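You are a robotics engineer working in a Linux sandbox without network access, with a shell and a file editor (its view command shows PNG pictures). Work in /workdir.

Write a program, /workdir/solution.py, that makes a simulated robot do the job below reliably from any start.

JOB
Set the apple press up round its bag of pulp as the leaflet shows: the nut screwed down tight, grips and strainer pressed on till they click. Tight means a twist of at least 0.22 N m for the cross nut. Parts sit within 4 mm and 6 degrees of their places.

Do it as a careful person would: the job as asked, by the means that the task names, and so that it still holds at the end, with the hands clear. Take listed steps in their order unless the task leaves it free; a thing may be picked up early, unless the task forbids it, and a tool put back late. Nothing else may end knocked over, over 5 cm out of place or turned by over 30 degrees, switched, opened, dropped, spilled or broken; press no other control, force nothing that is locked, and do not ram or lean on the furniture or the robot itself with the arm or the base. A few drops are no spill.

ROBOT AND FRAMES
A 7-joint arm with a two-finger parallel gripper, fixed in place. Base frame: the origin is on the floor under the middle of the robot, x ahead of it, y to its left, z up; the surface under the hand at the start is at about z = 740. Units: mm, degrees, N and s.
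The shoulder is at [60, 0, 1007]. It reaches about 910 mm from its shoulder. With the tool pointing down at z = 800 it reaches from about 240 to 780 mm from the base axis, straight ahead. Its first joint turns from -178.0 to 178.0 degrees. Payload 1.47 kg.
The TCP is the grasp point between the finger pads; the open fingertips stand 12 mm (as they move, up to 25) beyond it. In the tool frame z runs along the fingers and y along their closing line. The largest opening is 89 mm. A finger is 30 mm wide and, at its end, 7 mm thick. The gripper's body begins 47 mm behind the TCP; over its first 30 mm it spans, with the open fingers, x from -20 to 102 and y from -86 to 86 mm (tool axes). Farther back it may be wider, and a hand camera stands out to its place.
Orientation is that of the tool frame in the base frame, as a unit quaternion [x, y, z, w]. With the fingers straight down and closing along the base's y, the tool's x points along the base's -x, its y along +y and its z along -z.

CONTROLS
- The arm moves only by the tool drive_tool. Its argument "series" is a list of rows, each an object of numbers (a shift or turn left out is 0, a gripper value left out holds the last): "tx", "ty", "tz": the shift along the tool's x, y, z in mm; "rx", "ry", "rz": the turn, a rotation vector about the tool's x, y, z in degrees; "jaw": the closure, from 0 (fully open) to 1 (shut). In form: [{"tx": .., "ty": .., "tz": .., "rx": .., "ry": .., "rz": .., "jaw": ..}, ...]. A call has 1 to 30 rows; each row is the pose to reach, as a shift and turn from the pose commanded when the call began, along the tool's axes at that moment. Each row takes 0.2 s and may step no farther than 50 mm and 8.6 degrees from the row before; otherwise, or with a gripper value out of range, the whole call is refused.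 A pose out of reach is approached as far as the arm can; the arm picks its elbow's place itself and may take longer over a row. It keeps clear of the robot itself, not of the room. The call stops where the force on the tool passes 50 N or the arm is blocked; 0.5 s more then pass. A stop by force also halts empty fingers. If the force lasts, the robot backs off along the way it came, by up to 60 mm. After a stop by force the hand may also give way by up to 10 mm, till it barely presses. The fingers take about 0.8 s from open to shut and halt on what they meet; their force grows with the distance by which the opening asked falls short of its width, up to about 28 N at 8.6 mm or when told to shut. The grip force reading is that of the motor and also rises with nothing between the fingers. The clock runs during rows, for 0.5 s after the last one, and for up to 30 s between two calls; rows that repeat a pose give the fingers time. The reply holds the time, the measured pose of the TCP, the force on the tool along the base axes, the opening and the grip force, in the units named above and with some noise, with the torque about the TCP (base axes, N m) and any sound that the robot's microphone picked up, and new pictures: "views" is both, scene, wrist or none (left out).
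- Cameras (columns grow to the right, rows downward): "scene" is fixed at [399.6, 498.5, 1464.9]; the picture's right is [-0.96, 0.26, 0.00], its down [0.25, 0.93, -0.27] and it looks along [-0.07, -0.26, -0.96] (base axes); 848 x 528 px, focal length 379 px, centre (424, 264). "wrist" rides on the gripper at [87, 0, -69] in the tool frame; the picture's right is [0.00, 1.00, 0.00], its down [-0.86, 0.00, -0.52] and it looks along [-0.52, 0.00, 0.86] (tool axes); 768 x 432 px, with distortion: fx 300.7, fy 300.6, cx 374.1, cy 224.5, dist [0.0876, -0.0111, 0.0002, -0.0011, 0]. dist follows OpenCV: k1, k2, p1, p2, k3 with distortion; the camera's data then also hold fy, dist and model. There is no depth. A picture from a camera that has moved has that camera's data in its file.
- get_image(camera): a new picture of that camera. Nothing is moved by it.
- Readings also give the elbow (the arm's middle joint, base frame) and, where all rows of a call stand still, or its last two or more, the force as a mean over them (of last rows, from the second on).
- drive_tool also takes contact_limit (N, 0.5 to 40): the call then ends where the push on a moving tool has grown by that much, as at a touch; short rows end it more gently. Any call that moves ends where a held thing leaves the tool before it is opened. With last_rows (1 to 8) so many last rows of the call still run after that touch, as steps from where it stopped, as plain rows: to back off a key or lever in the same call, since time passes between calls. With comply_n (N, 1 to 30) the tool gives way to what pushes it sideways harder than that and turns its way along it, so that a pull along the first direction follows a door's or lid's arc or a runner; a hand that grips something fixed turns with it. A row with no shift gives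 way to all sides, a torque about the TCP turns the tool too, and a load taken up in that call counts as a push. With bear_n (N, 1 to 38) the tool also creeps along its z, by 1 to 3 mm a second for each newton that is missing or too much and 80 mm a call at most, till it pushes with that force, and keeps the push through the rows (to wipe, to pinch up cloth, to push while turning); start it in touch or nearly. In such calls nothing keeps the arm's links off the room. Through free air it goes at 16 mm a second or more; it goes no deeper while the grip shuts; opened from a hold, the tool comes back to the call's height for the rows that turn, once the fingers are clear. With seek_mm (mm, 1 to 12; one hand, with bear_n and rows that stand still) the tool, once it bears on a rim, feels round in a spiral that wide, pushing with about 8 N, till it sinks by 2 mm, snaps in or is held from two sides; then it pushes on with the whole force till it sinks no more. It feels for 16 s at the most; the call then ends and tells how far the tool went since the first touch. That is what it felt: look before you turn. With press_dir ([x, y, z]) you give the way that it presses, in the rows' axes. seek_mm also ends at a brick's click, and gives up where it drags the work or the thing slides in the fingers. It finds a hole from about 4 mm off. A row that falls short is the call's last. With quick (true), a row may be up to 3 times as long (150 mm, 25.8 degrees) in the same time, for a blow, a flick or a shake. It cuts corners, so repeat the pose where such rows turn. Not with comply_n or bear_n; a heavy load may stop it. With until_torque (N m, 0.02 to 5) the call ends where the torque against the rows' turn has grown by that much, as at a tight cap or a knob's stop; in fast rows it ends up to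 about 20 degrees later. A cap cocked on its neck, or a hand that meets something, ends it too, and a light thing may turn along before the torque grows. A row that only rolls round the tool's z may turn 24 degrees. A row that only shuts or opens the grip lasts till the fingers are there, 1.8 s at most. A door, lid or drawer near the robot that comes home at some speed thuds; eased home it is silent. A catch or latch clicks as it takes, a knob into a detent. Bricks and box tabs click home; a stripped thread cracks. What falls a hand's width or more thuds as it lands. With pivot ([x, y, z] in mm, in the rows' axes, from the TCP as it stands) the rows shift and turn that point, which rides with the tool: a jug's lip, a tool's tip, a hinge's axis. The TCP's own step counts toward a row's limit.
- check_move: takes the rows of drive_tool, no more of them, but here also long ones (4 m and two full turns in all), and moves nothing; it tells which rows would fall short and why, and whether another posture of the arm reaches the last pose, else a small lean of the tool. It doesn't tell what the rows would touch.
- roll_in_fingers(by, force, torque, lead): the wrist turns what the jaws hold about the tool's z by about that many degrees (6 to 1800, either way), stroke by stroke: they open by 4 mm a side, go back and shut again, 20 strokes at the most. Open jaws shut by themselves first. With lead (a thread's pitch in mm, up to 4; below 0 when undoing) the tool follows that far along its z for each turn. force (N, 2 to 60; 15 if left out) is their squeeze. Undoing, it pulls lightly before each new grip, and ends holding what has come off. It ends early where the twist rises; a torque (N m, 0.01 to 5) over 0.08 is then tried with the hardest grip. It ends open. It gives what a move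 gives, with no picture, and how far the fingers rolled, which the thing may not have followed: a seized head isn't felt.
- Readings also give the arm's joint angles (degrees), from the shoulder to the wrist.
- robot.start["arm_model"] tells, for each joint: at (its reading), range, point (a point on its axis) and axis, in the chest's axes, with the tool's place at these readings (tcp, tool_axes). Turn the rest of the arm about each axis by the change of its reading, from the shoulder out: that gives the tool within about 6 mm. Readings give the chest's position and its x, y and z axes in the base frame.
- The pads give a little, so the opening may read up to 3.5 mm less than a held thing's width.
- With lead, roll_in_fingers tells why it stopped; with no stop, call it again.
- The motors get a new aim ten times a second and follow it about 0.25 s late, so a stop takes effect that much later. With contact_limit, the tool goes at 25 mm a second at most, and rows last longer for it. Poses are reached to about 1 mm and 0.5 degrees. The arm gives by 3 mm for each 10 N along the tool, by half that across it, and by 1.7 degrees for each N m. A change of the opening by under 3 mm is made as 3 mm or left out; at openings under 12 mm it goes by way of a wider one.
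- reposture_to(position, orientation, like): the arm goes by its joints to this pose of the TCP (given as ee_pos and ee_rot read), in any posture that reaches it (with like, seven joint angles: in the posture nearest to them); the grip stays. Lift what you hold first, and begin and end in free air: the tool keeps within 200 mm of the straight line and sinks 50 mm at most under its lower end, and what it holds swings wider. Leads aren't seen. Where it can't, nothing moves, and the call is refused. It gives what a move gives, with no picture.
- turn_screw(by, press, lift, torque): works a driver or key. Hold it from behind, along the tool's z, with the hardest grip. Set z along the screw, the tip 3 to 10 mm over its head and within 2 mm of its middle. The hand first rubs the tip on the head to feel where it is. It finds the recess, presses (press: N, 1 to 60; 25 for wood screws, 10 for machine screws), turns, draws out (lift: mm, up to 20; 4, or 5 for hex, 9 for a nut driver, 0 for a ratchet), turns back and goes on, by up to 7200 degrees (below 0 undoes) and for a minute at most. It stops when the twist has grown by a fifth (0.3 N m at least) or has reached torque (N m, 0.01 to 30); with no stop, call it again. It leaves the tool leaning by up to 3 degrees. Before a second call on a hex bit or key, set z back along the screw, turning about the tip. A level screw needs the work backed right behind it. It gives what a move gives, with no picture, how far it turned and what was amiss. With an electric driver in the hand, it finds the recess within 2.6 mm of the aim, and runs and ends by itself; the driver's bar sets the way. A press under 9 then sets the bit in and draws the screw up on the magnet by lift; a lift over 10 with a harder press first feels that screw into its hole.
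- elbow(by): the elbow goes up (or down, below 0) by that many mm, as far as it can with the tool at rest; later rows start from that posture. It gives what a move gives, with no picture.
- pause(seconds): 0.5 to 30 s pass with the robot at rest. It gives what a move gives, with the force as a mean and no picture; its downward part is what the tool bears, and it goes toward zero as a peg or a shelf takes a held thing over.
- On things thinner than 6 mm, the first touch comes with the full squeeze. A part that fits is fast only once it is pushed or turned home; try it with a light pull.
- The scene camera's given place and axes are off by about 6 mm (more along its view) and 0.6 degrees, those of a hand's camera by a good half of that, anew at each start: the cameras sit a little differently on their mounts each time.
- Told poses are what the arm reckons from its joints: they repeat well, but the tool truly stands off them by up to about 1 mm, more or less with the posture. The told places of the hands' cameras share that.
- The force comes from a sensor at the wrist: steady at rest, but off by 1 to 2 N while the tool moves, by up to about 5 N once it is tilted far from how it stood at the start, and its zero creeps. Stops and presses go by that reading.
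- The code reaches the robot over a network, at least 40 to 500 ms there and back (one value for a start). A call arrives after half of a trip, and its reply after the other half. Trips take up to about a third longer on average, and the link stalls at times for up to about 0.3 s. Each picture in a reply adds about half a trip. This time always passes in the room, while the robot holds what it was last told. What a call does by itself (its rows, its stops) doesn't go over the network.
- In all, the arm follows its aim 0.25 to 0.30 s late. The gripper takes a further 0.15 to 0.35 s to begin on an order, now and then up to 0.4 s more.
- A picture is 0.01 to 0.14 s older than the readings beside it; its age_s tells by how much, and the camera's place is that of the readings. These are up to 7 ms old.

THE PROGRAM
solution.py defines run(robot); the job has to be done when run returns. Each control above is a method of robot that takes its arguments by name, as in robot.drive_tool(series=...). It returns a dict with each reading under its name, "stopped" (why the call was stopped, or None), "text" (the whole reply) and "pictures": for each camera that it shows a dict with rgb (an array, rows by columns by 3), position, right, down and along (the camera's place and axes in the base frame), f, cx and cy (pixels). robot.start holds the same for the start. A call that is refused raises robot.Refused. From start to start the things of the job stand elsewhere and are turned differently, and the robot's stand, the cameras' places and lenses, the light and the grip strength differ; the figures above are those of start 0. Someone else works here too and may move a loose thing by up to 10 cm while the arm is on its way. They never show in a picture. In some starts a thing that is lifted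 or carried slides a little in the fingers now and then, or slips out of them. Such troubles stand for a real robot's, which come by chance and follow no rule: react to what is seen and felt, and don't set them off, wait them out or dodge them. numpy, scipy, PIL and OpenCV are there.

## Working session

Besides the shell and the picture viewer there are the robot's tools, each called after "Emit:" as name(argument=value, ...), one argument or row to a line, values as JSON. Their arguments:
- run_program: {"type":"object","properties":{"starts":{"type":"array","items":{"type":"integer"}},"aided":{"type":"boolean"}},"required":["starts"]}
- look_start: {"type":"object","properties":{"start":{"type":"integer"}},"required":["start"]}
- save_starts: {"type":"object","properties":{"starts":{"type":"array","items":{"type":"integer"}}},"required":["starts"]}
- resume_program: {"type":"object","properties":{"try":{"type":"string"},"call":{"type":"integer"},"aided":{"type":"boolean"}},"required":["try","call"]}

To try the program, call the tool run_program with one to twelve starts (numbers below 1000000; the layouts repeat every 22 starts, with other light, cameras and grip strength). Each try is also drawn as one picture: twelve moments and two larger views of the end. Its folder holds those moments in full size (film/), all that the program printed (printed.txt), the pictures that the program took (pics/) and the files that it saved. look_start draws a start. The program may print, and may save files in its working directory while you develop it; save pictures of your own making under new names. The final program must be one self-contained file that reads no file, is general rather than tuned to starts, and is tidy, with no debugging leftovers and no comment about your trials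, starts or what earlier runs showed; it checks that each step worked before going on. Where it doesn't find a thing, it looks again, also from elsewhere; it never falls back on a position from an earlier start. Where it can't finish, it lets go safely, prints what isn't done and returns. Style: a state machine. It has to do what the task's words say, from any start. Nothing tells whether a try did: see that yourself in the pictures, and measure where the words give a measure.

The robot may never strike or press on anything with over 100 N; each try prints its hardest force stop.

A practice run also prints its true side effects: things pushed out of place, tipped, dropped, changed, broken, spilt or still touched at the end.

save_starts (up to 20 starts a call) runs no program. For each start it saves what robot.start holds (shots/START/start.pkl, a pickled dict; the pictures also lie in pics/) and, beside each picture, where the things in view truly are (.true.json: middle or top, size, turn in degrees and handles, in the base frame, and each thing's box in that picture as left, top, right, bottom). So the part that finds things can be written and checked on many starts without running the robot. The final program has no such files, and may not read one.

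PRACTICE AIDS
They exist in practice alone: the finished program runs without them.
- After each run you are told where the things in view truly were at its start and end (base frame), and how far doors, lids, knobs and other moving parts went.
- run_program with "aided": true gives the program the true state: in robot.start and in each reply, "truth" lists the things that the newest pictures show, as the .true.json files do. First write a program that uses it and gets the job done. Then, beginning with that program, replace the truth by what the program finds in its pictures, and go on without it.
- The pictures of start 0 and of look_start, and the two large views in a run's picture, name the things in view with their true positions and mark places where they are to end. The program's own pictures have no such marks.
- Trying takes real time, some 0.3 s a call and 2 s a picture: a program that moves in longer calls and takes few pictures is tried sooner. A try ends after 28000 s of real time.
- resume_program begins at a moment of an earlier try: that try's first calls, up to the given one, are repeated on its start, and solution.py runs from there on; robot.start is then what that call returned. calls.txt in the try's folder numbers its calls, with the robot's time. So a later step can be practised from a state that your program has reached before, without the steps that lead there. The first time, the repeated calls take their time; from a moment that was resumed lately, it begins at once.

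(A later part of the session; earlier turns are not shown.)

```bash
cd /workdir; cat src/a_geometry.py src/b_parts.py
```

```text
"""Sets the apple press up round its bag of pulp, in the leaflet's order.

Lengths are in mm and angles in degrees; a pose is a 4 x 4 matrix in the base frame.
"""
import itertools

import cv2
import numpy as np
from scipy.ndimage import minimum_filter1d
from scipy.spatial import ConvexHull
from scipy.spatial.transform import Rotation

BENCH_Z = 740.0
BENCH, WOOD, RED, GREEN, YELLOW, BLUE, DARK, WHITE, CLOTH, STEEL, PAPER = range(11)


class Trouble(Exception):
    """A step didn't go as it should."""


# ---------------------------------------------------------------- poses

def shift(x=0.0, y=0.0, z=0.0):
    T = np.eye(4)
    T[:3, 3] = x, y, z
    return T


def turn(x=0.0, y=0.0, z=0.0):
    """The pose of a rotation vector."""
    T = np.eye(4)
    T[:3, :3] = cv2.Rodrigues(np.radians([x, y, z]))[0]
    return T


def nudge(v):
    return shift(*v[:3]) @ turn(*v[3:6])


def nudges(vectors):
    """nudge() for many vectors at once."""
    poses = np.tile(np.eye(4), (len(vectors), 1, 1))
    poses[:, :3, :3], poses[:, :3, 3] = Rotation.from_rotvec(vectors[:, 3:], degrees=True).as_matrix(), vectors[:, :3]
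    return poses


def about(point, motion):
    """The motion, made about this point."""
    return shift(*point) @ motion @ shift(*-np.asarray(point))


def inverse(T):
    out = np.eye(4)
    out[:3, :3] = T[:3, :3].T
    out[:3, 3] = -T[:3, :3].T @ T[:3, 3]
    return out


def apply(T, points):
    return np.asarray(points, float) @ T[:3, :3].T + T[:3, 3]


def as_vector(T):
    """The shift and rotation vector that nudge() turns into T."""
    return np.r_[T[:3, 3], Rotation.from_matrix(T[:3, :3]).as_rotvec(degrees=True)]


def length(v):
    return np.sqrt(np.einsum("...i,...i", v, v))


def unit(v):
    return v / np.maximum(length(v), 1e-9)[..., None]


def wrap(angle):
    return (angle + 180.0) % 360.0 - 180.0


def bearing(v):
    return np.degrees(np.arctan2(v[1], v[0]))


def angle_between(a, b):
    return np.degrees(np.arccos(np.clip((unit(a) * unit(b)).sum(-1), -1, 1)))


def blend(A, B, share):
    """The pose that share of the way from A to B."""
    return A @ nudge(as_vector(inverse(A) @ B) * share)


def batches(rows, size=1000):
    return [rows[first:first + size] for first in range(0, len(rows), size)]


def nearest_on(way, point):
    """The pose on a way through poses that comes nearest to a point."""
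    poses = []
    for A, B in zip(way, way[1:]):
        span = (B - A)[:3, 3]
        poses.append(blend(A, B, np.clip((point - A[:3, 3]) @ span / (span @ span + 1e-9), 0, 1)))
    return min(poses, key=lambda pose: length(pose[:3, 3] - point))


# ---------------------------------------------------------------- shapes

def arc(radius, first=0.0, last=360.0, centre=(0.0, 0.0)):
    count = int(np.ceil(abs(last - first) / np.clip(55 / np.sqrt(radius), 5, 20)))
    a = np.radians(np.linspace(first, last, count + 1))
    return np.c_[np.cos(a), np.sin(a)] * radius + centre


def level(outline, z):
    return np.c_[outline, np.full(len(outline), float(z))]


def prism(outline, low, high):
    return np.r_[level(outline, low), level(outline, high)]


def box(xs, ys, zs):
    return np.array(list(itertools.product(xs, ys, zs)), float)


def lathe(*rings, centre=(0.0, 0.0)):
    """A convex turned body from (radius, height) pairs."""
    angles = np.radians(np.arange(0.5, 24, 1 if rings[0][0] < 20 else 0.5) * 15)
    circle = np.c_[np.cos(angles), np.sin(angles)]
    return np.vstack([level(circle * radius + centre, z) for radius, z in rings])


def sector(inner, outer, first, last, low, high):
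    return prism(np.r_[arc(outer, first, last), arc(inner, first, last)[[0, -1]]], low, high)


def centroid(hull):
    inside = hull.points.mean(0)
    cones = hull.points[hull.simplices] - inside
    return inside + np.average(cones.sum(1) / 4, 0, np.abs(np.linalg.det(cones)))


class Shape:
    """A rigid thing made of convex solids, each (corners, colour), and of marks on its faces,
    each (line, normal).  It knows its edges, what it hides and how far points are from it."""

    def __init__(self, solids, marks=(), step=3.0):
        hulls = [ConvexHull(corners) for corners, _ in solids]
        faces = [np.unique(hull.equations.round(5) + 0.0, axis=0) for hull in hulls]
        self.solids = [(hull.points[hull.vertices], colour) for hull, (_, colour) in zip(hulls, solids)]
        counts = [len(planes) for planes in faces]
        self.stacks = [np.float32([planes for planes in faces if len(planes) == count]) for count in np.unique(counts)]
        self.stack_colours = np.array([colour for _, colour in solids])[np.argsort(counts, kind="stable")]
        self.palette = sorted({colour for _, colour in solids} - {STEEL}) or [STEEL]
        self.corners = np.vstack([corners for corners, _ in self.solids])
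        self.low, self.high = self.corners.min(0), self.corners.max(0)
        self.middle = (self.low + self.high) / 2
        self.radius = length(self.corners - self.middle).max()
        self.hull = ConvexHull(self.corners).equations
        self.balance = np.average([centroid(hull) for hull in hulls], 0, [hull.volume for hull in hulls])
        edges = [edge for hull, (_, colour) in zip(hulls, solids) for edge in self._edges(hull, colour)]
        edges += [(a, b, normal, normal, -1, True) for line, normal in marks for a, b in zip(line, line[1:])]
        self._sample(edges, step)

    @staticmethod
    def _edges(hull, colour):
        for i, (triangle, neighbours) in enumerate(zip(hull.simplices, hull.neighbors)):
            for k, j in enumerate(neighbours):
                one, other = hull.equations[i, :3], hull.equations[j, :3]
                if i < j and one @ other < 0.99995:
                    a, b = hull.points[np.delete(triangle, k)]
                    yield a, b, one, other, colour, one @ other < 0.6

    def _sample(self, edges, step):
        rows = []
        for a, b, one, other, colour, sharp in edges:
            count = max(1, int(round(length(b - a) / step)))
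            for share in (np.arange(count) + 0.5) / count:
                rows.append(np.r_[a + (b - a) * share, unit(b - a), one, other, colour, sharp])
        rows = np.array(rows)
        point, one, other = rows[:, 0:3], rows[:, 6:9], rows[:, 9:12]
        cosine = (one * other).sum(1, keepdims=True)
        bare = np.ones(len(rows), bool)
        for normal, away in ((one, other), (other, one)):
            bare &= self.distance(point + 0.2 * normal - 0.3 * unit(away - cosine * normal)) > 0
        rows = rows[bare]
        self.points, self.tangents = rows[:, 0:3], rows[:, 3:6]
        self.normals = rows[:, 6:12].reshape(-1, 2, 3)
        self.colours, self.sharp = rows[:, 12].astype(int), rows[:, 13] > 0

    def skin(self, count, random):
        """Up to so many points spread over the shape's faces, and the normals there."""
        hulls = [ConvexHull(corners) for corners, _ in self.solids]
        triangles = np.vstack([hull.points[hull.simplices] for hull in hulls])
        areas = length(np.cross(triangles[:, 1] - triangles[:, 0], triangles[:, 2] - triangles[:, 0]))
        chosen = np.searchsorted(np.cumsum(areas) / areas.sum(), (np.arange(count) + 0.5) / count)
        points = np.einsum("nk,nkj->nj", random.dirichlet((1, 1, 1), count), triangles[chosen])
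        normals = np.vstack([hull.equations[:, :3] for hull in hulls])[chosen]
        bare = self.distance(points + 0.2 * normals) > 0
        return points[bare], normals[bare]

    def distance(self, points):
        """A lower bound of each point's distance; below 0 inside."""
        points = np.float32([*points.T, np.ones(len(points))])
        return np.min([(planes @ points).max(1).min(0) for planes in self.stacks], 0)

    def lowest(self, ups):
        """The height of the shape's lowest point along each of these directions."""
        return np.concatenate([[], *((batch @ self.corners.T).min(1) for batch in batches(ups))])

    def first_hit(self, eye, points):
        """For the rays from the eye through the points: the share of the way at which each
        meets the shape (infinite if it doesn't), and the colour that it meets."""
        rays, nearness = np.float32(points - eye).T, []
        for planes in self.stacks:
            heights = (planes @ np.float32([*eye, 1]))[..., None] + 1e-9
            met = planes[..., :3] / -heights @ rays
            enter, leave = met.min(1, where=heights > 0, initial=1e9), met.max(1, where=heights < 0, initial=0)
            nearness.extend(np.where(enter > leave, enter, 0))
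        with np.errstate(divide="ignore"):
            return 1 / np.max(nearness, 0), self.stack_colours[np.argmax(nearness, 0)]


# ---------------------------------------------------------------- the press and its parts
# A part's origin lies in its underside as assembled.  The press's origin is on the bench
# under the spindle, with the spout toward -x.

UP = np.array([0.0, 0.0, 1.0])
TRAY_Z, BAG_Z, SPINDLE_Z, SLAT = 70.0, 150.0, 282.0, 16.3
CRIB, PIN_Y, PEG_X, HUB_RADIUS, OUTLET_X, DISH_X = 38.0, 100.0, 58.0, 15.0, -138.7, -164.0


def ring(radius, z, centre=(0.0, 0.0), normal=UP):
    return level(arc(radius, centre=centre), z), normal


def press_shape():
    tray, rim = (TRAY_Z - 6, TRAY_Z), (TRAY_Z - 6, TRAY_Z + 12)
    solids = [(prism(arc(116.7), *tray), WHITE),
              (prism(arc(68), TRAY_Z, BAG_Z - 2), CLOTH),
              (box((-162, -110), (-25, 25), tray), WHITE),
              (box((-162, -159), (-25, 25), rim), WHITE),
              (box((-112.7, -108.7), (-33.7, 33.7), (0, 6)), DARK)]
    solids += [(sector(114, 117, a, a + 10.6, *rim), WHITE) for a in np.arange(32) * 10.5 - 168]
    marks = [ring(6.8, TRAY_Z, (OUTLET_X, 0))]
    for side, colour in ((1, GREEN), (-1, RED)):
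        solids += [(box((-162, -113), (22 * side, 25 * side), rim), WHITE),
                   (box((-200, -110), (29.7 * side, 33.7 * side), (0, 6)), DARK),
                   (prism(arc(8.5, centre=(0, PIN_Y * side)), TRAY_Z, TRAY_Z + 20), WHITE)]
        marks.append(ring(5.2, TRAY_Z + 20, (0, PIN_Y * side)))
        solids += [(sector(89.4, 100.2, a, a + 10, TRAY_Z - 1, TRAY_Z + 0.4) * [side, side, 1], colour)
                   for a in range(-60, 60, 10)]
    return Shape(solids, marks, step=5)


def feet_shape():
    return Shape([(apply(turn(z=a), corners), DARK) for a in (45, 135, 225, 315)
                  for corners in (box((112, 152), (-13, 13), (0, 10)), box((90, 128), (-8, 8), (5, 64)))], step=8)


def basket_shape(colour, lug_top):
    solids = [(sector(76.7, 84, SLAT * k - 6.6, SLAT * k + 6.6, 0, 105), WOOD) for k in range(-5, 6)]
    solids.append((box((71, 80), (-5.8, 5.8), (82, 105)), WOOD))
    solids += [(sector(84, 86, a, a + 11, low, low + 21), colour)
               for a in range(-88, 88, 11) for low in (15.5, 65.5)]
    marks = []
    for side in (1, -1):
        web = np.array([[4, 85.5], [22, 82.5], [6.8, 104.2], [4, 100]]) * [1, side]
        solids += [(lathe((8, lug_top - 10), (8, lug_top), centre=(0, PIN_Y * side)), colour),
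                   (prism(web, lug_top - 10, lug_top), colour)]
        marks.append(ring(5.0, lug_top, (0, PIN_Y * side)))
    return Shape(solids, marks, step=4)


def notched_bar(reach, low, high, underneath):
    """The solids and marks of a bar along x with two bevelled notches on top, and maybe underneath."""
    bevel, depth, half = 1.2, 4.0, (-11, 11)
    inner, outer, foot = CRIB - 11.5, CRIB + 11.5, low + bevel * underneath
    solids = [box((-reach, reach), half, (low + depth * underneath, high - depth))]
    solids += [np.r_[box((a, b), half, (foot, high - bevel)), box((a + bevel, b - bevel), half, (low, high))]
               for a, b in ((-reach, -outer), (-inner, inner), (outer, reach))]
    marks = []
    for side, (x, out) in itertools.product((1, -1), ((reach, 1), (outer, -1), (inner, 1))):
        base = (x + 0.05 * out, (foot if x == reach else high - depth) + 0.05, (out, 0, 0.5 * (x < reach)))
        for at, z, normal in ((x - bevel * out, high, UP), (x, high - bevel, (out, 0, 0.4)), base):
            marks.append((box((side * at,), half, (z,)), unit(np.multiply(normal, (side, 1, 1)))))
    return [(corners, WOOD) for corners in solids], marks


def half_plate_shape():
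    batten, (solids, marks) = shift(CRIB) @ turn(z=90), notched_bar(55, 13.55, 36, False)
    solids = [(apply(batten, corners), WOOD) for corners, _ in solids] + [(box((7.3, 69.1), (-9, 9), (0, 13.6)), WOOD)]
    solids += [(prism(np.r_[arc(74.4, 6.0, 89.3), [[0.9, 7.8]]] * [1, side], 0, 13.6), WOOD) for side in (1, -1)]
    return Shape(solids, [(apply(batten, line), batten[:3, :3] @ normal) for line, normal in marks])


def nut_shape():
    bar = np.r_[box((-68.6, 68.6), (-7.6, 7.6), (9.5, 17.8)), box((-68.6, 68.6), (-6.2, 6.2), (8.1, 19.2))]
    solids, marks = [(lathe((HUB_RADIUS, 0), (HUB_RADIUS, 24)), DARK), (bar, DARK)], [ring(6.6, 24), ring(6.6, 0, normal=-UP)]
    for centre in ((-PEG_X, 0), (PEG_X, 0)):
        solids.append((lathe((4.9, 18), (4.9, 37.8), (3.7, 39.8), centre=centre), STEEL))
        marks.append(ring(3.7, 39.9, centre))
    return Shape(solids, marks, step=2)


def dish_shape():
    angles = np.radians([90 * corner + a for corner in range(4) for a in (0.1, 30, 60, 89.9)])
    outward = np.c_[np.cos(angles), np.sin(angles)]
    profile = ((7.5, 0), (9.5, 2), (9.5, 42.9), (8.4, 44), (7.9, 44), (6.7, 42.8), (6.7, 3))
    ribs = np.stack([level(np.sign(outward) * [40.5, 18.5] + radius * outward, z) for radius, z in profile], 1)
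    walls = [np.r_[one, other] for one, other in zip(ribs, np.roll(ribs, 1, 0))]
    return Shape([(corners, BLUE) for corners in (prism(ribs[:, 0, :2], 0, 3), *walls)])


FEET = feet_shape()
RACK_HOLES, RACK_SEATS = (-55.0, 0.0, 55.0), {"pin": 4.0, "strainer": 31.0}
SHAPES = {
    "green half": basket_shape(GREEN, 76.0),
    "red half": basket_shape(RED, 86.8),
    "pin": Shape([(lathe((1, 0), (3.1, 7), (3.1, 80)), STEEL), (lathe((7.9, 79), (7.9, 97)), YELLOW),
                  (lathe((9.4, 96), (9.4, 100.5), (8, 102)), YELLOW)], step=2),
    "half plate": half_plate_shape(),
    "block": Shape(*notched_bar(60, 0, 24, True)),
    "thrust plate": Shape([(lathe((52, 0), (52, 7.8)), RED), (lathe((16.8, 7), (16.8, 26)), RED)],
                          [ring(7, 26), ring(7, 0, normal=-UP)]),
    "nut": nut_shape(),
    "grip": Shape([(lathe((12, 0), (12, 36), (10.5, 41), (6, 44)), YELLOW)], [ring(5.2, 0, normal=-UP)], step=2),
    "dish": dish_shape(),
    "strainer": Shape([(lathe((5.6, 0), (5.6, 13)), STEEL), (lathe((13.8, 12), (13.8, 36.5), (8, 41)), STEEL)], step=2),
    "rack": Shape([(box((-80, 80), (-18, 18), (0, 43)), WOOD)]),
    "press": press_shape(),
    "spindle": Shape([(lathe((5.8, BAG_Z - 3), (5.8, SPINDLE_Z - 2), (4, SPINDLE_Z)), STEEL)], step=2),
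}


def grounded(shape, down):
    """The pose in which a shape touches a level at z = 0 with this direction of it down."""
    pose = np.eye(4)
    pose[:3, :3] = Rotation.align_vectors([-UP], [down])[0].as_matrix()
    return shift(*-apply(pose, shape.middle)[:2], -apply(pose, shape.corners)[:, 2].min()) @ pose


def resting(shape, down):
    """The pose into which a shape rolls on a level at z = 0, if it is let go with this direction down."""
    down, hull = unit(np.array(down, float)), shape.hull
    for _ in range(250):
        lever = shape.corners[(shape.corners @ down).argmax()] - shape.balance
        down = unit(down - 0.01 * unit(lever - (lever @ down) * down))
    return grounded(shape, hull[(hull[:, :3] @ down).argmax(), :3])


# The sides on which a part may lie, the likely ones first.
HALVES = ("green half", "red half")
BASKET_SIDES = [-UP, (1, 0, 0), (-1, 0, -0.1), (-1, 0, 0.5), UP]
SIDES = {"green half": BASKET_SIDES, "red half": BASKET_SIDES, "half plate": [-UP, (1, 0, 1), (-1, 0, 1), UP, (-1, 0, 0.1)],
         "block": [-UP, (1, 0, 0), (0, 1, 0)], "thrust plate": [-UP, UP], "nut": [-UP, (0, 1, 0), UP],
         "grip": [-UP, (1, 0, 0), UP], "dish": [-UP, (1, 0, 0), (0, 1, 0), UP], "pin": [(1, 0, 0)],
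         "strainer": [(1, 0, 0), UP, (3, 0, 4), -UP]}
USUAL_SIDES = {"nut": 2, "grip": 2, "pin": 0, "strainer": 0}
RESTS = {kind: [resting(SHAPES[kind], side) for side in sides] for kind, sides in SIDES.items()}
RESTS.update({kind: [np.eye(4)] for kind in ("rack", "press")})


class Thing:
    """A thing of the job and where it is; it unpacks as (shape, pose).  Once it is part of
    the assembly, its seat is where it is meant to be in the press's frame."""

    def __init__(self, kind, pose):
        self.kind, self.shape, self.pose, self.seat = kind, SHAPES[kind], pose, np.eye(4)

    def __iter__(self):
        return iter((self.shape, self.pose))

    @property
    def centre(self):
        return apply(self.pose, self.shape.middle)

    @property
    def heights(self):
        return apply(self.pose, self.shape.corners)[:, 2]


# ---------------------------------------------------------------- the hand

MAX_OPENING = 89.0


def fingertip(opening):
    """How far the fingertips stand beyond the TCP."""
    return float(np.interp(opening, [0, 18, 27, 40, 54, 71, 89], [23.9, 24.8, 24.8, 23.9, 21.9, 18.1, 12]))


HAND = Shape([(np.r_[box((-20, 30), (-48, 48), (-47,)), box((-25, 31), (-52, 52), (-75, -100)),
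                     box((-38, 38), (-50, 50), (-135, -160))], WHITE),
              (box((-39, 39), (-54, 39), (-160, -205)), WHITE),
              (box((-59, -24), (-26, 26), (-82, -124)), DARK),
              (apply(shift(93, 0, -79) @ turn(y=-31), box((-15, 15), (-15, 15), (-14, 8))), DARK),
              (np.r_[box((36, 44), (-7, 7), (-120, -132)), box((80, 92), (-7, 7), (-82, -92))], DARK)], step=8)
# An open finger's outline as the hand camera sees it: lines with y counted from the pad, and the way out across each.
FINGER_OUTLINE = [((-14.2, 0, -22), (-14.2, 0, 5), (-1.5, 0, 0)), ((-9, 0, 11), (9, 0, 11), (0, -1, 0)),
                  ((14, 3.3, 12.3), (14, 6.3, 12.3), (0.9, 0, 0.5)), ((15, 7.8, 9), (15, 7.8, -3), (0, 1, 0)),
                  ((14, 9.55, -8), (14, 9.6, -24), (0, 1, 0))]
FINGER_SHAPES = {}


def finger_shape(opening):
    opening = int(round(opening))
    if opening not in FINGER_SHAPES:
        gap, tip, solids = opening / 2, fingertip(opening), []
        for side in (1, -1):
            def span(near, far):
                return side * (gap + near), side * (gap + far)
            solids += [(box((-15, 15), span(0, 7), (tip, tip - 38)), DARK),
                       (np.r_[box((-9, 9), span(6, 11), (tip - 6, tip - 30)),
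                              box((-12, 12), span(6, 19), (tip - 36, tip - 50))], DARK),
                       (np.r_[box((-15, 15), span(2, 24), (tip - 42, tip - 50)),
                              box((-15, 15), span(-8, 47 - 0.05 * opening), (tip - 68, tip - 84))], DARK)]
        FINGER_SHAPES[opening] = Shape(solids, step=4)
    return FINGER_SHAPES[opening]
```

```bash
cd /workdir; cat src/c_pictures.py
```

```text
# ---------------------------------------------------------------- pictures

# Each colour is a stretch of (log red/green, log blue/green), taken from the bench's own, and a spread.
HUES = [(BENCH, (0.0, 0.0), (0.02, 0.02), 0.04), (WOOD, (0.33, -0.16), (0.47, -0.34), 0.065),
        (RED, (0.75, 0.12), (1.9, 0.0), 0.12), (GREEN, (-0.32, -0.26), (-0.75, -0.48), 0.08),
        (YELLOW, (0.22, -0.58), (0.5, -1.6), 0.11), (BLUE, (0.02, 0.42), (-0.55, 0.75), 0.08),
        (WHITE, (0.12, 0.21), (0.19, 0.07), 0.045), (CLOTH, (0.23, -0.03), (0.255, -0.09), 0.025)]
FINGERS_IN_VIEW = (0.0, 38.0, 104.0)


class Camera:
    """What is learnt of a camera: how it truly sits against its told pose, and how the bench looks in it."""

    def __init__(self):
        self.mount = np.eye(4)
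        self.bench = np.array([-0.15, -0.17, 4.95])

    def colours(self, rgb):
        """Each pixel's colour class."""
        logs = np.log(cv2.GaussianBlur(rgb, (0, 0), 0.7) + 8)
        tone = np.dstack([logs[..., 0] - logs[..., 1], logs[..., 2] - logs[..., 1], logs[..., 1]])
        red, blue = tone[..., 0], tone[..., 1]
        greenish = (np.abs(red + blue + 0.34) < 0.13) & (np.abs(red - blue) < 0.25) & (tone[..., 2] > 4.0)
        if greenish.mean() > 0.06:
            self.bench = np.median(tone[greenish], axis=0)
        tone -= self.bench.astype(np.float32)
        misfits = []
        for _, one, other, spread in HUES:
            span, off = np.float32(np.subtract(other, one)), tone[..., :2] - np.float32(one)
            misfits.append(length(off - np.clip(off @ span / (span @ span), 0, 1)[..., None] * span) / spread)
        colours = np.array([hue[0] for hue in HUES], np.uint8)[np.argmin(misfits, axis=0)]
        colours[(colours == WHITE) & (tone[..., 2] < -0.2)] = DARK
        colours[(rgb[..., 0] > 245) & (tone[..., 1] < -0.1) & (colours != YELLOW)] = WOOD
        return colours


class Picture:
    def __init__(self, data, camera):
        self.rgb = np.asarray(data["rgb"], np.float32)
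        self.camera, self.fingers = camera, []
        self.colours = camera.colours(self.rgb)
        self.told = shift(*data["position"])
        self.told[:3, :3] = Rotation.from_matrix(np.c_[data["right"], data["down"], data["along"]]).as_matrix()
        self.focal = np.array([data["f"], data.get("fy", data["f"])])
        self.centre = np.array([data["cx"], data["cy"]])
        self.lens = np.array(data.get("dist", np.zeros(5)), float)
        self.size = np.array(self.rgb.shape[1::-1])
        self.masks = {}

    @property
    def pose(self):
        return self.told @ self.camera.mount

    def mask(self, colours):
        """1 where the picture has one of the colours; steel may look white or dark."""
        key = frozenset(colours) | ({WHITE, DARK} if STEEL in colours else set())
        if key not in self.masks:
            self.masks[key] = cv2.GaussianBlur(np.isin(self.colours, list(key)).astype(np.float32), (0, 0), 0.7)
        return self.masks[key]

    def project(self, points):
        """Where points of the base frame show; far outside the picture for those that can't."""
        local = apply(inverse(self.pose), points)
        depth = np.maximum(local[..., 2], 1.0)
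        x, y = local[..., 0] / depth, local[..., 1] / depth
        k1, k2, p1, p2, k3 = self.lens
        r2 = np.minimum(x * x + y * y, 4.0)
        grow, near = 1 + r2 * (k1 + r2 * (k2 + r2 * k3)), r2 < 4.0
        bent = np.stack([x * grow + near * (2 * p1 * x * y + p2 * (r2 + 2 * x * x)),
                         y * grow + near * (p1 * (r2 + 2 * y * y) + 2 * p2 * x * y)], -1)
        return np.where(local[..., 2:] > 1.0, bent * self.focal + self.centre, -1e4)

    def holds(self, pixels, margin=2):
        return ((pixels >= margin) & (pixels <= self.size - 1 - margin)).all(-1)

    def on_level(self, pixels, z):
        """The points at height z that show at these pixels."""
        matrix = np.array([[self.focal[0], 0, self.centre[0]], [0, self.focal[1], self.centre[1]], [0, 0, 1]])
        flat = cv2.undistortPoints(np.asarray(pixels, float).reshape(-1, 1, 2), matrix, self.lens)
        rays, eye = level(flat.reshape(-1, 2), 1) @ self.pose[:3, :3].T, self.pose[:3, 3]
        return eye + rays * ((z - eye[2]) / np.minimum(rays[:, 2], -1e-3))[:, None]

    def uncovered(self, things):
        """1 where none of the things, each (shape, pose), nor the fingers cover the picture."""
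        free = np.ones(self.rgb.shape[:2], np.uint8)
        for shape, pose in [*things, *self.fingers]:
            for corners, _ in shape.solids:
                pixels = self.project(apply(pose, corners))
                pixels = pixels[self.holds(pixels, -900)]
                if len(pixels) > 2:
                    cv2.fillConvexPoly(free, cv2.convexHull(pixels.round().astype(np.int32)), 0)
        return cv2.erode(free, np.ones((5, 5), np.uint8)).astype(np.float32)


def sample(image, pixels):
    """The image's values at a two-dimensional array of pixel places."""
    if not pixels.size:
        return np.zeros(pixels.shape[:2] + image.shape[2:])
    return cv2.remap(image, np.ascontiguousarray(pixels, np.float32), None, cv2.INTER_LINEAR)


def first_met(things, eye, points):
    """For the rays from the eye through the points: the share of the way at which each first meets one of the
    things, each (shape, pose), and the colour that it meets.  Rays that meet none go on to the bench."""
    share, colours = np.full(len(points), np.inf), np.full(len(points), BENCH)
    for shape, pose in things:
        back = inverse(pose)
        origin, targets = apply(back, eye), apply(back, points)
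        for near in batches(np.flatnonzero(length(np.cross(unit(targets - origin), shape.middle - origin)) < shape.radius)):
            met, colour = shape.first_hit(origin, targets[near])
            nearer = met < share[near]
            share[near[nearer]], colours[near[nearer]] = met[nearer], colour[nearer]
    return share, colours


class Edges:
    """The edges of a shape that a picture can show past other things, each (shape, pose)."""

    def __init__(self, picture, shape, pose, others=()):
        self.picture, eye = picture, picture.pose[:3, 3]
        local_eye = apply(inverse(pose), eye)
        facing = np.einsum("nkj,nj->nk", shape.normals, unit(local_eye - shape.points))
        outline = (facing.min(1) <= 0) & (facing.max(1) > 0)
        index = np.flatnonzero(outline | shape.sharp & (facing.min(1) > 0.2))
        index = index[picture.holds(picture.project(apply(pose, shape.points[index])), 4)]
        outward = np.cross(shape.tangents[index], shape.points[index] - local_eye)
        outward = unit(outward * np.sign((outward * shape.normals[index].sum(1)).sum(1) + 1e-9)[:, None])
        beside = outline[index] * 2.5 * length(shape.points[index] - local_eye) / picture.focal[0]
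        lifted = shape.points[index] + 0.3 * unit(shape.normals[index].sum(1)) + outward * beside[:, None]
        share, behind = first_met([(shape, pose), *picture.fingers, *others], eye, apply(pose, lifted))
        seen = share >= 1
        index = index[seen]
        self.points, self.colours = shape.points[index], shape.colours[index]
        self.pixels = picture.project(apply(pose, self.points))
        along = unit(picture.project(apply(pose, self.points + 0.5 * shape.tangents[index])) - self.pixels)
        self.normals = along[:, ::-1] * [1, -1]
        moved = picture.project(apply(pose, self.points + 0.5 * outward[seen])) - self.pixels
        self.normals[(self.normals * moved).sum(1) < 0] *= -1
        self.outline = outline[index]
        self.standing_out = self.outline & np.isin(self.colours, shape.palette) & ~np.isin(behind[seen], shape.palette)
        self.palette = shape.palette

    def profiles(self, image, offsets):
        """The image along each normal, smoothed a little along the edge."""
        line = self.pixels[:, None] + self.normals[:, None] * offsets[None, :, None]
        side = (self.normals[:, ::-1] * [1, -1])[:, None]
        return sum(sample(image, line + k * side) for k in (-1, 0, 1)) / 3

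    def by_colour(self, reach):
        """How far along each normal the shape's colours end, and where that is found."""
        offsets = np.arange(-reach - 2.0, reach + 2.01)
        values = self.profiles(self.picture.mask(self.palette), offsets)
        off, found = best_peaks(values[:, :-2] - values[:, 2:], offsets[1:-1], reach, 0.3)
        return off, found & self.standing_out

    def by_contrast(self, reach):
        """How far along each normal the picture has an edge, and where one is found."""
        offsets = np.arange(-reach - 1.0, reach + 1.01, 0.5)
        values = self.profiles(self.picture.rgb, offsets)
        return best_peaks(length(values[:, 3:] - values[:, :-3]), (offsets[3:] + offsets[:-3]) / 2, reach, 12.0)

    def outline_marks(self):
        """Per outline point: 1 if the shape's colour is inside it and not outside, else less."""
        inside, outside = self.profiles(self.picture.mask(self.palette), np.array([-2.0, 2.5]))[self.standing_out].T
        return inside * (1 - outside)


def best_peaks(strength, offsets, reach, floor):
    """Per row, the offset of the peak that is strongest for its distance, and whether there is one."""
    middle = strength[:, 1:-1]
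    peak = (middle >= strength[:, :-2]) & (middle > strength[:, 2:]) & (middle > floor)
    merit = peak * np.sqrt(np.abs(middle)) * np.exp(-(offsets[1:-1] / reach) ** 2)
    k, rows = merit.argmax(1) + 1, np.arange(len(strength))
    before, at, after = strength[rows, k - 1], strength[rows, k], strength[rows, k + 1]
    fine = 0.5 * (after - before) / np.maximum(2 * at - before - after, 1e-6)
    return offsets[k] + np.clip(fine, -0.5, 0.5) * (offsets[1] - offsets[0]), peak.any(1)


COARSE = ((Edges.by_colour, 12), (Edges.by_colour, 7), (Edges.by_colour, 4))
WIDE = ((Edges.by_contrast, 6), (Edges.by_contrast, 4))
FINE = ((Edges.by_contrast, 3), (Edges.by_contrast, 2), (Edges.by_contrast, 1.5))


def sight_fingers(pictures, tool, opening):
    """Shifts the camera's mount till the open fingers, dark in all the pictures, show where they are.
    The tool's pose is that of the last picture."""
    picture, grey = pictures[-1], np.median([picture.rgb.mean(2) for picture in pictures], axis=0).astype(np.float32)
    rows = np.array([np.r_[point + [0, opening / 2, 0], outward] for a, b, outward in FINGER_OUTLINE
                     for point in np.linspace(a, b, 3 + int(length(np.subtract(a, b)) / 1.5))])
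    rows = np.r_[rows, rows * [1, -1, 1, 1, -1, 1]]
    points, outward = apply(tool, rows[:, :3]), rows[:, 3:] @ tool[:3, :3].T
    for step, count in ((1.0, 8), (0.4, 4), (0.1, 5), (0.03, 4)):
        steps = step * np.arange(-count, count + 1)
        shifts = box(steps, steps, 2 * steps)
        moved, across = points - (shifts @ picture.pose[:3, :3].T)[:, None], max(step, 0.4) * outward
        contrast = sample(grey, picture.project(moved + across)) - sample(grey, picture.project(moved - across))
        picture.camera.mount = picture.camera.mount @ shift(*shifts[np.sqrt(np.maximum(contrast, 0) + 2).sum(1).argmax()])


def fit(things, pictures, spread, frame, rounds, others=(), camera=None):
    """The rigid motion that lays the things' edges on those in the pictures.  It is sought in the given frame,
    with the spreads as its likely size.  With a camera, the turn of its mount about the fingers is fitted too."""
    spread = np.r_[spread, (0.3, 0.3, 0.3) if camera else ()]
    free, x = np.flatnonzero(spread), np.zeros(len(spread))
    mount = camera.mount if camera else None

    def motion(values):
        if camera:
            camera.mount = mount @ about(FINGERS_IN_VIEW, turn(*values[6:]))
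        return frame @ nudge(values) @ inverse(frame)

    def residuals(values):
        moved = motion(values)
        return np.concatenate([((picture.project(apply(moved, points)) - targets) * normals).sum(1)
                               for picture, points, targets, normals in pairs])

    for search, reach in rounds:
        pairs, moved = [], motion(x)
        placed = [(shape, moved @ pose) for shape, pose in things]
        for picture, (k, (shape, pose)) in itertools.product(pictures, enumerate(things)):
            edges = Edges(picture, *placed[k], [*placed[:k], *placed[k + 1:], *others])
            off, found = search(edges, reach)
            targets = edges.pixels + edges.normals * off[:, None]
            pairs.append((picture, apply(pose, edges.points[found]), targets[found], edges.normals[found]))
        if sum(len(pair[1]) for pair in pairs) < 10:
            break
        miss = residuals(x)
        slopes = np.array([(residuals(x + 0.01 * np.eye(len(x))[k]) - miss) / 0.01 for k in free]).T
        step, prior = np.zeros(len(free)), 1 / spread[free] ** 2
        for scale in (0.6, 0.4, 0.3, 0.25, 0.25):
            weight = 0.3 / (1 + ((miss + slopes @ step) / (scale * reach)) ** 2)
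            step = -np.linalg.solve(slopes.T @ (slopes * weight[:, None]) + np.diag(prior),
                                    slopes.T @ (weight * miss) + prior * x[free])
        x[free] += step
    return motion(x)


def centre_of(shape, pose):
    return apply(pose, shape.middle)


def refine(shape, pose, pictures, spread, rounds, others=()):
    """The pose fitted to the pictures; the spreads are along and about the base's axes."""
    return fit([(shape, pose)], pictures, spread, shift(*centre_of(shape, pose)), rounds, others) @ pose


def best_of(shape, pose, motions, costs, picture, others):
    """The pose after that one of many small motions which lays most of the shape's edges on contrasts, for its cost."""
    edges, poses = Edges(picture, shape, pose, others), np.array(motions) @ pose
    if not len(edges.points):
        return pose
    pixels, smooth = picture.project(np.array([apply(one, edges.points) for one in poses])), cv2.GaussianBlur(picture.rgb, (0, 0), 0.6)
    contrast = length(sample(smooth, pixels + 1.2 * edges.normals) - sample(smooth, pixels - 1.2 * edges.normals))
    return poses[(np.sqrt(np.minimum(contrast / 30, 1)).mean(1) - costs).argmax()]


def likeness(shape, pose, pictures, others=()):
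    """The share of the shape's outline that the pictures' colours bear out."""
    marks = np.concatenate([Edges(picture, shape, pose, others).outline_marks() for picture in pictures])
    return marks.sum() / (len(marks) + 4)


def edge_marks(shape, pose, pictures, others=()):
    """Per visible edge point of the shape: 1 if it lies on an edge in its picture, else less."""
    matches = [Edges(picture, shape, pose, others).by_contrast(2) for picture in pictures]
    return np.concatenate([[], *(found * np.exp(-(off / 1.2) ** 2) for off, found in matches)])


def support(shape, pose, pictures, others=()):
    """The share of the shape's visible edges that lie on an edge in the pictures."""
    marks = edge_marks(shape, pose, pictures, others)
    return marks.sum() / (len(marks) + 4)


def best_refined(shape, guesses, pictures, spread, rounds, others):
    """The support and pose of that guess which the pictures' edges bear out best once it is fitted to them."""
    poses = [refine(shape, guess, pictures, spread, rounds, others) for guess in guesses]
    return max(((support(shape, pose, pictures, others), pose) for pose in poses), key=lambda pair: pair[0])
```

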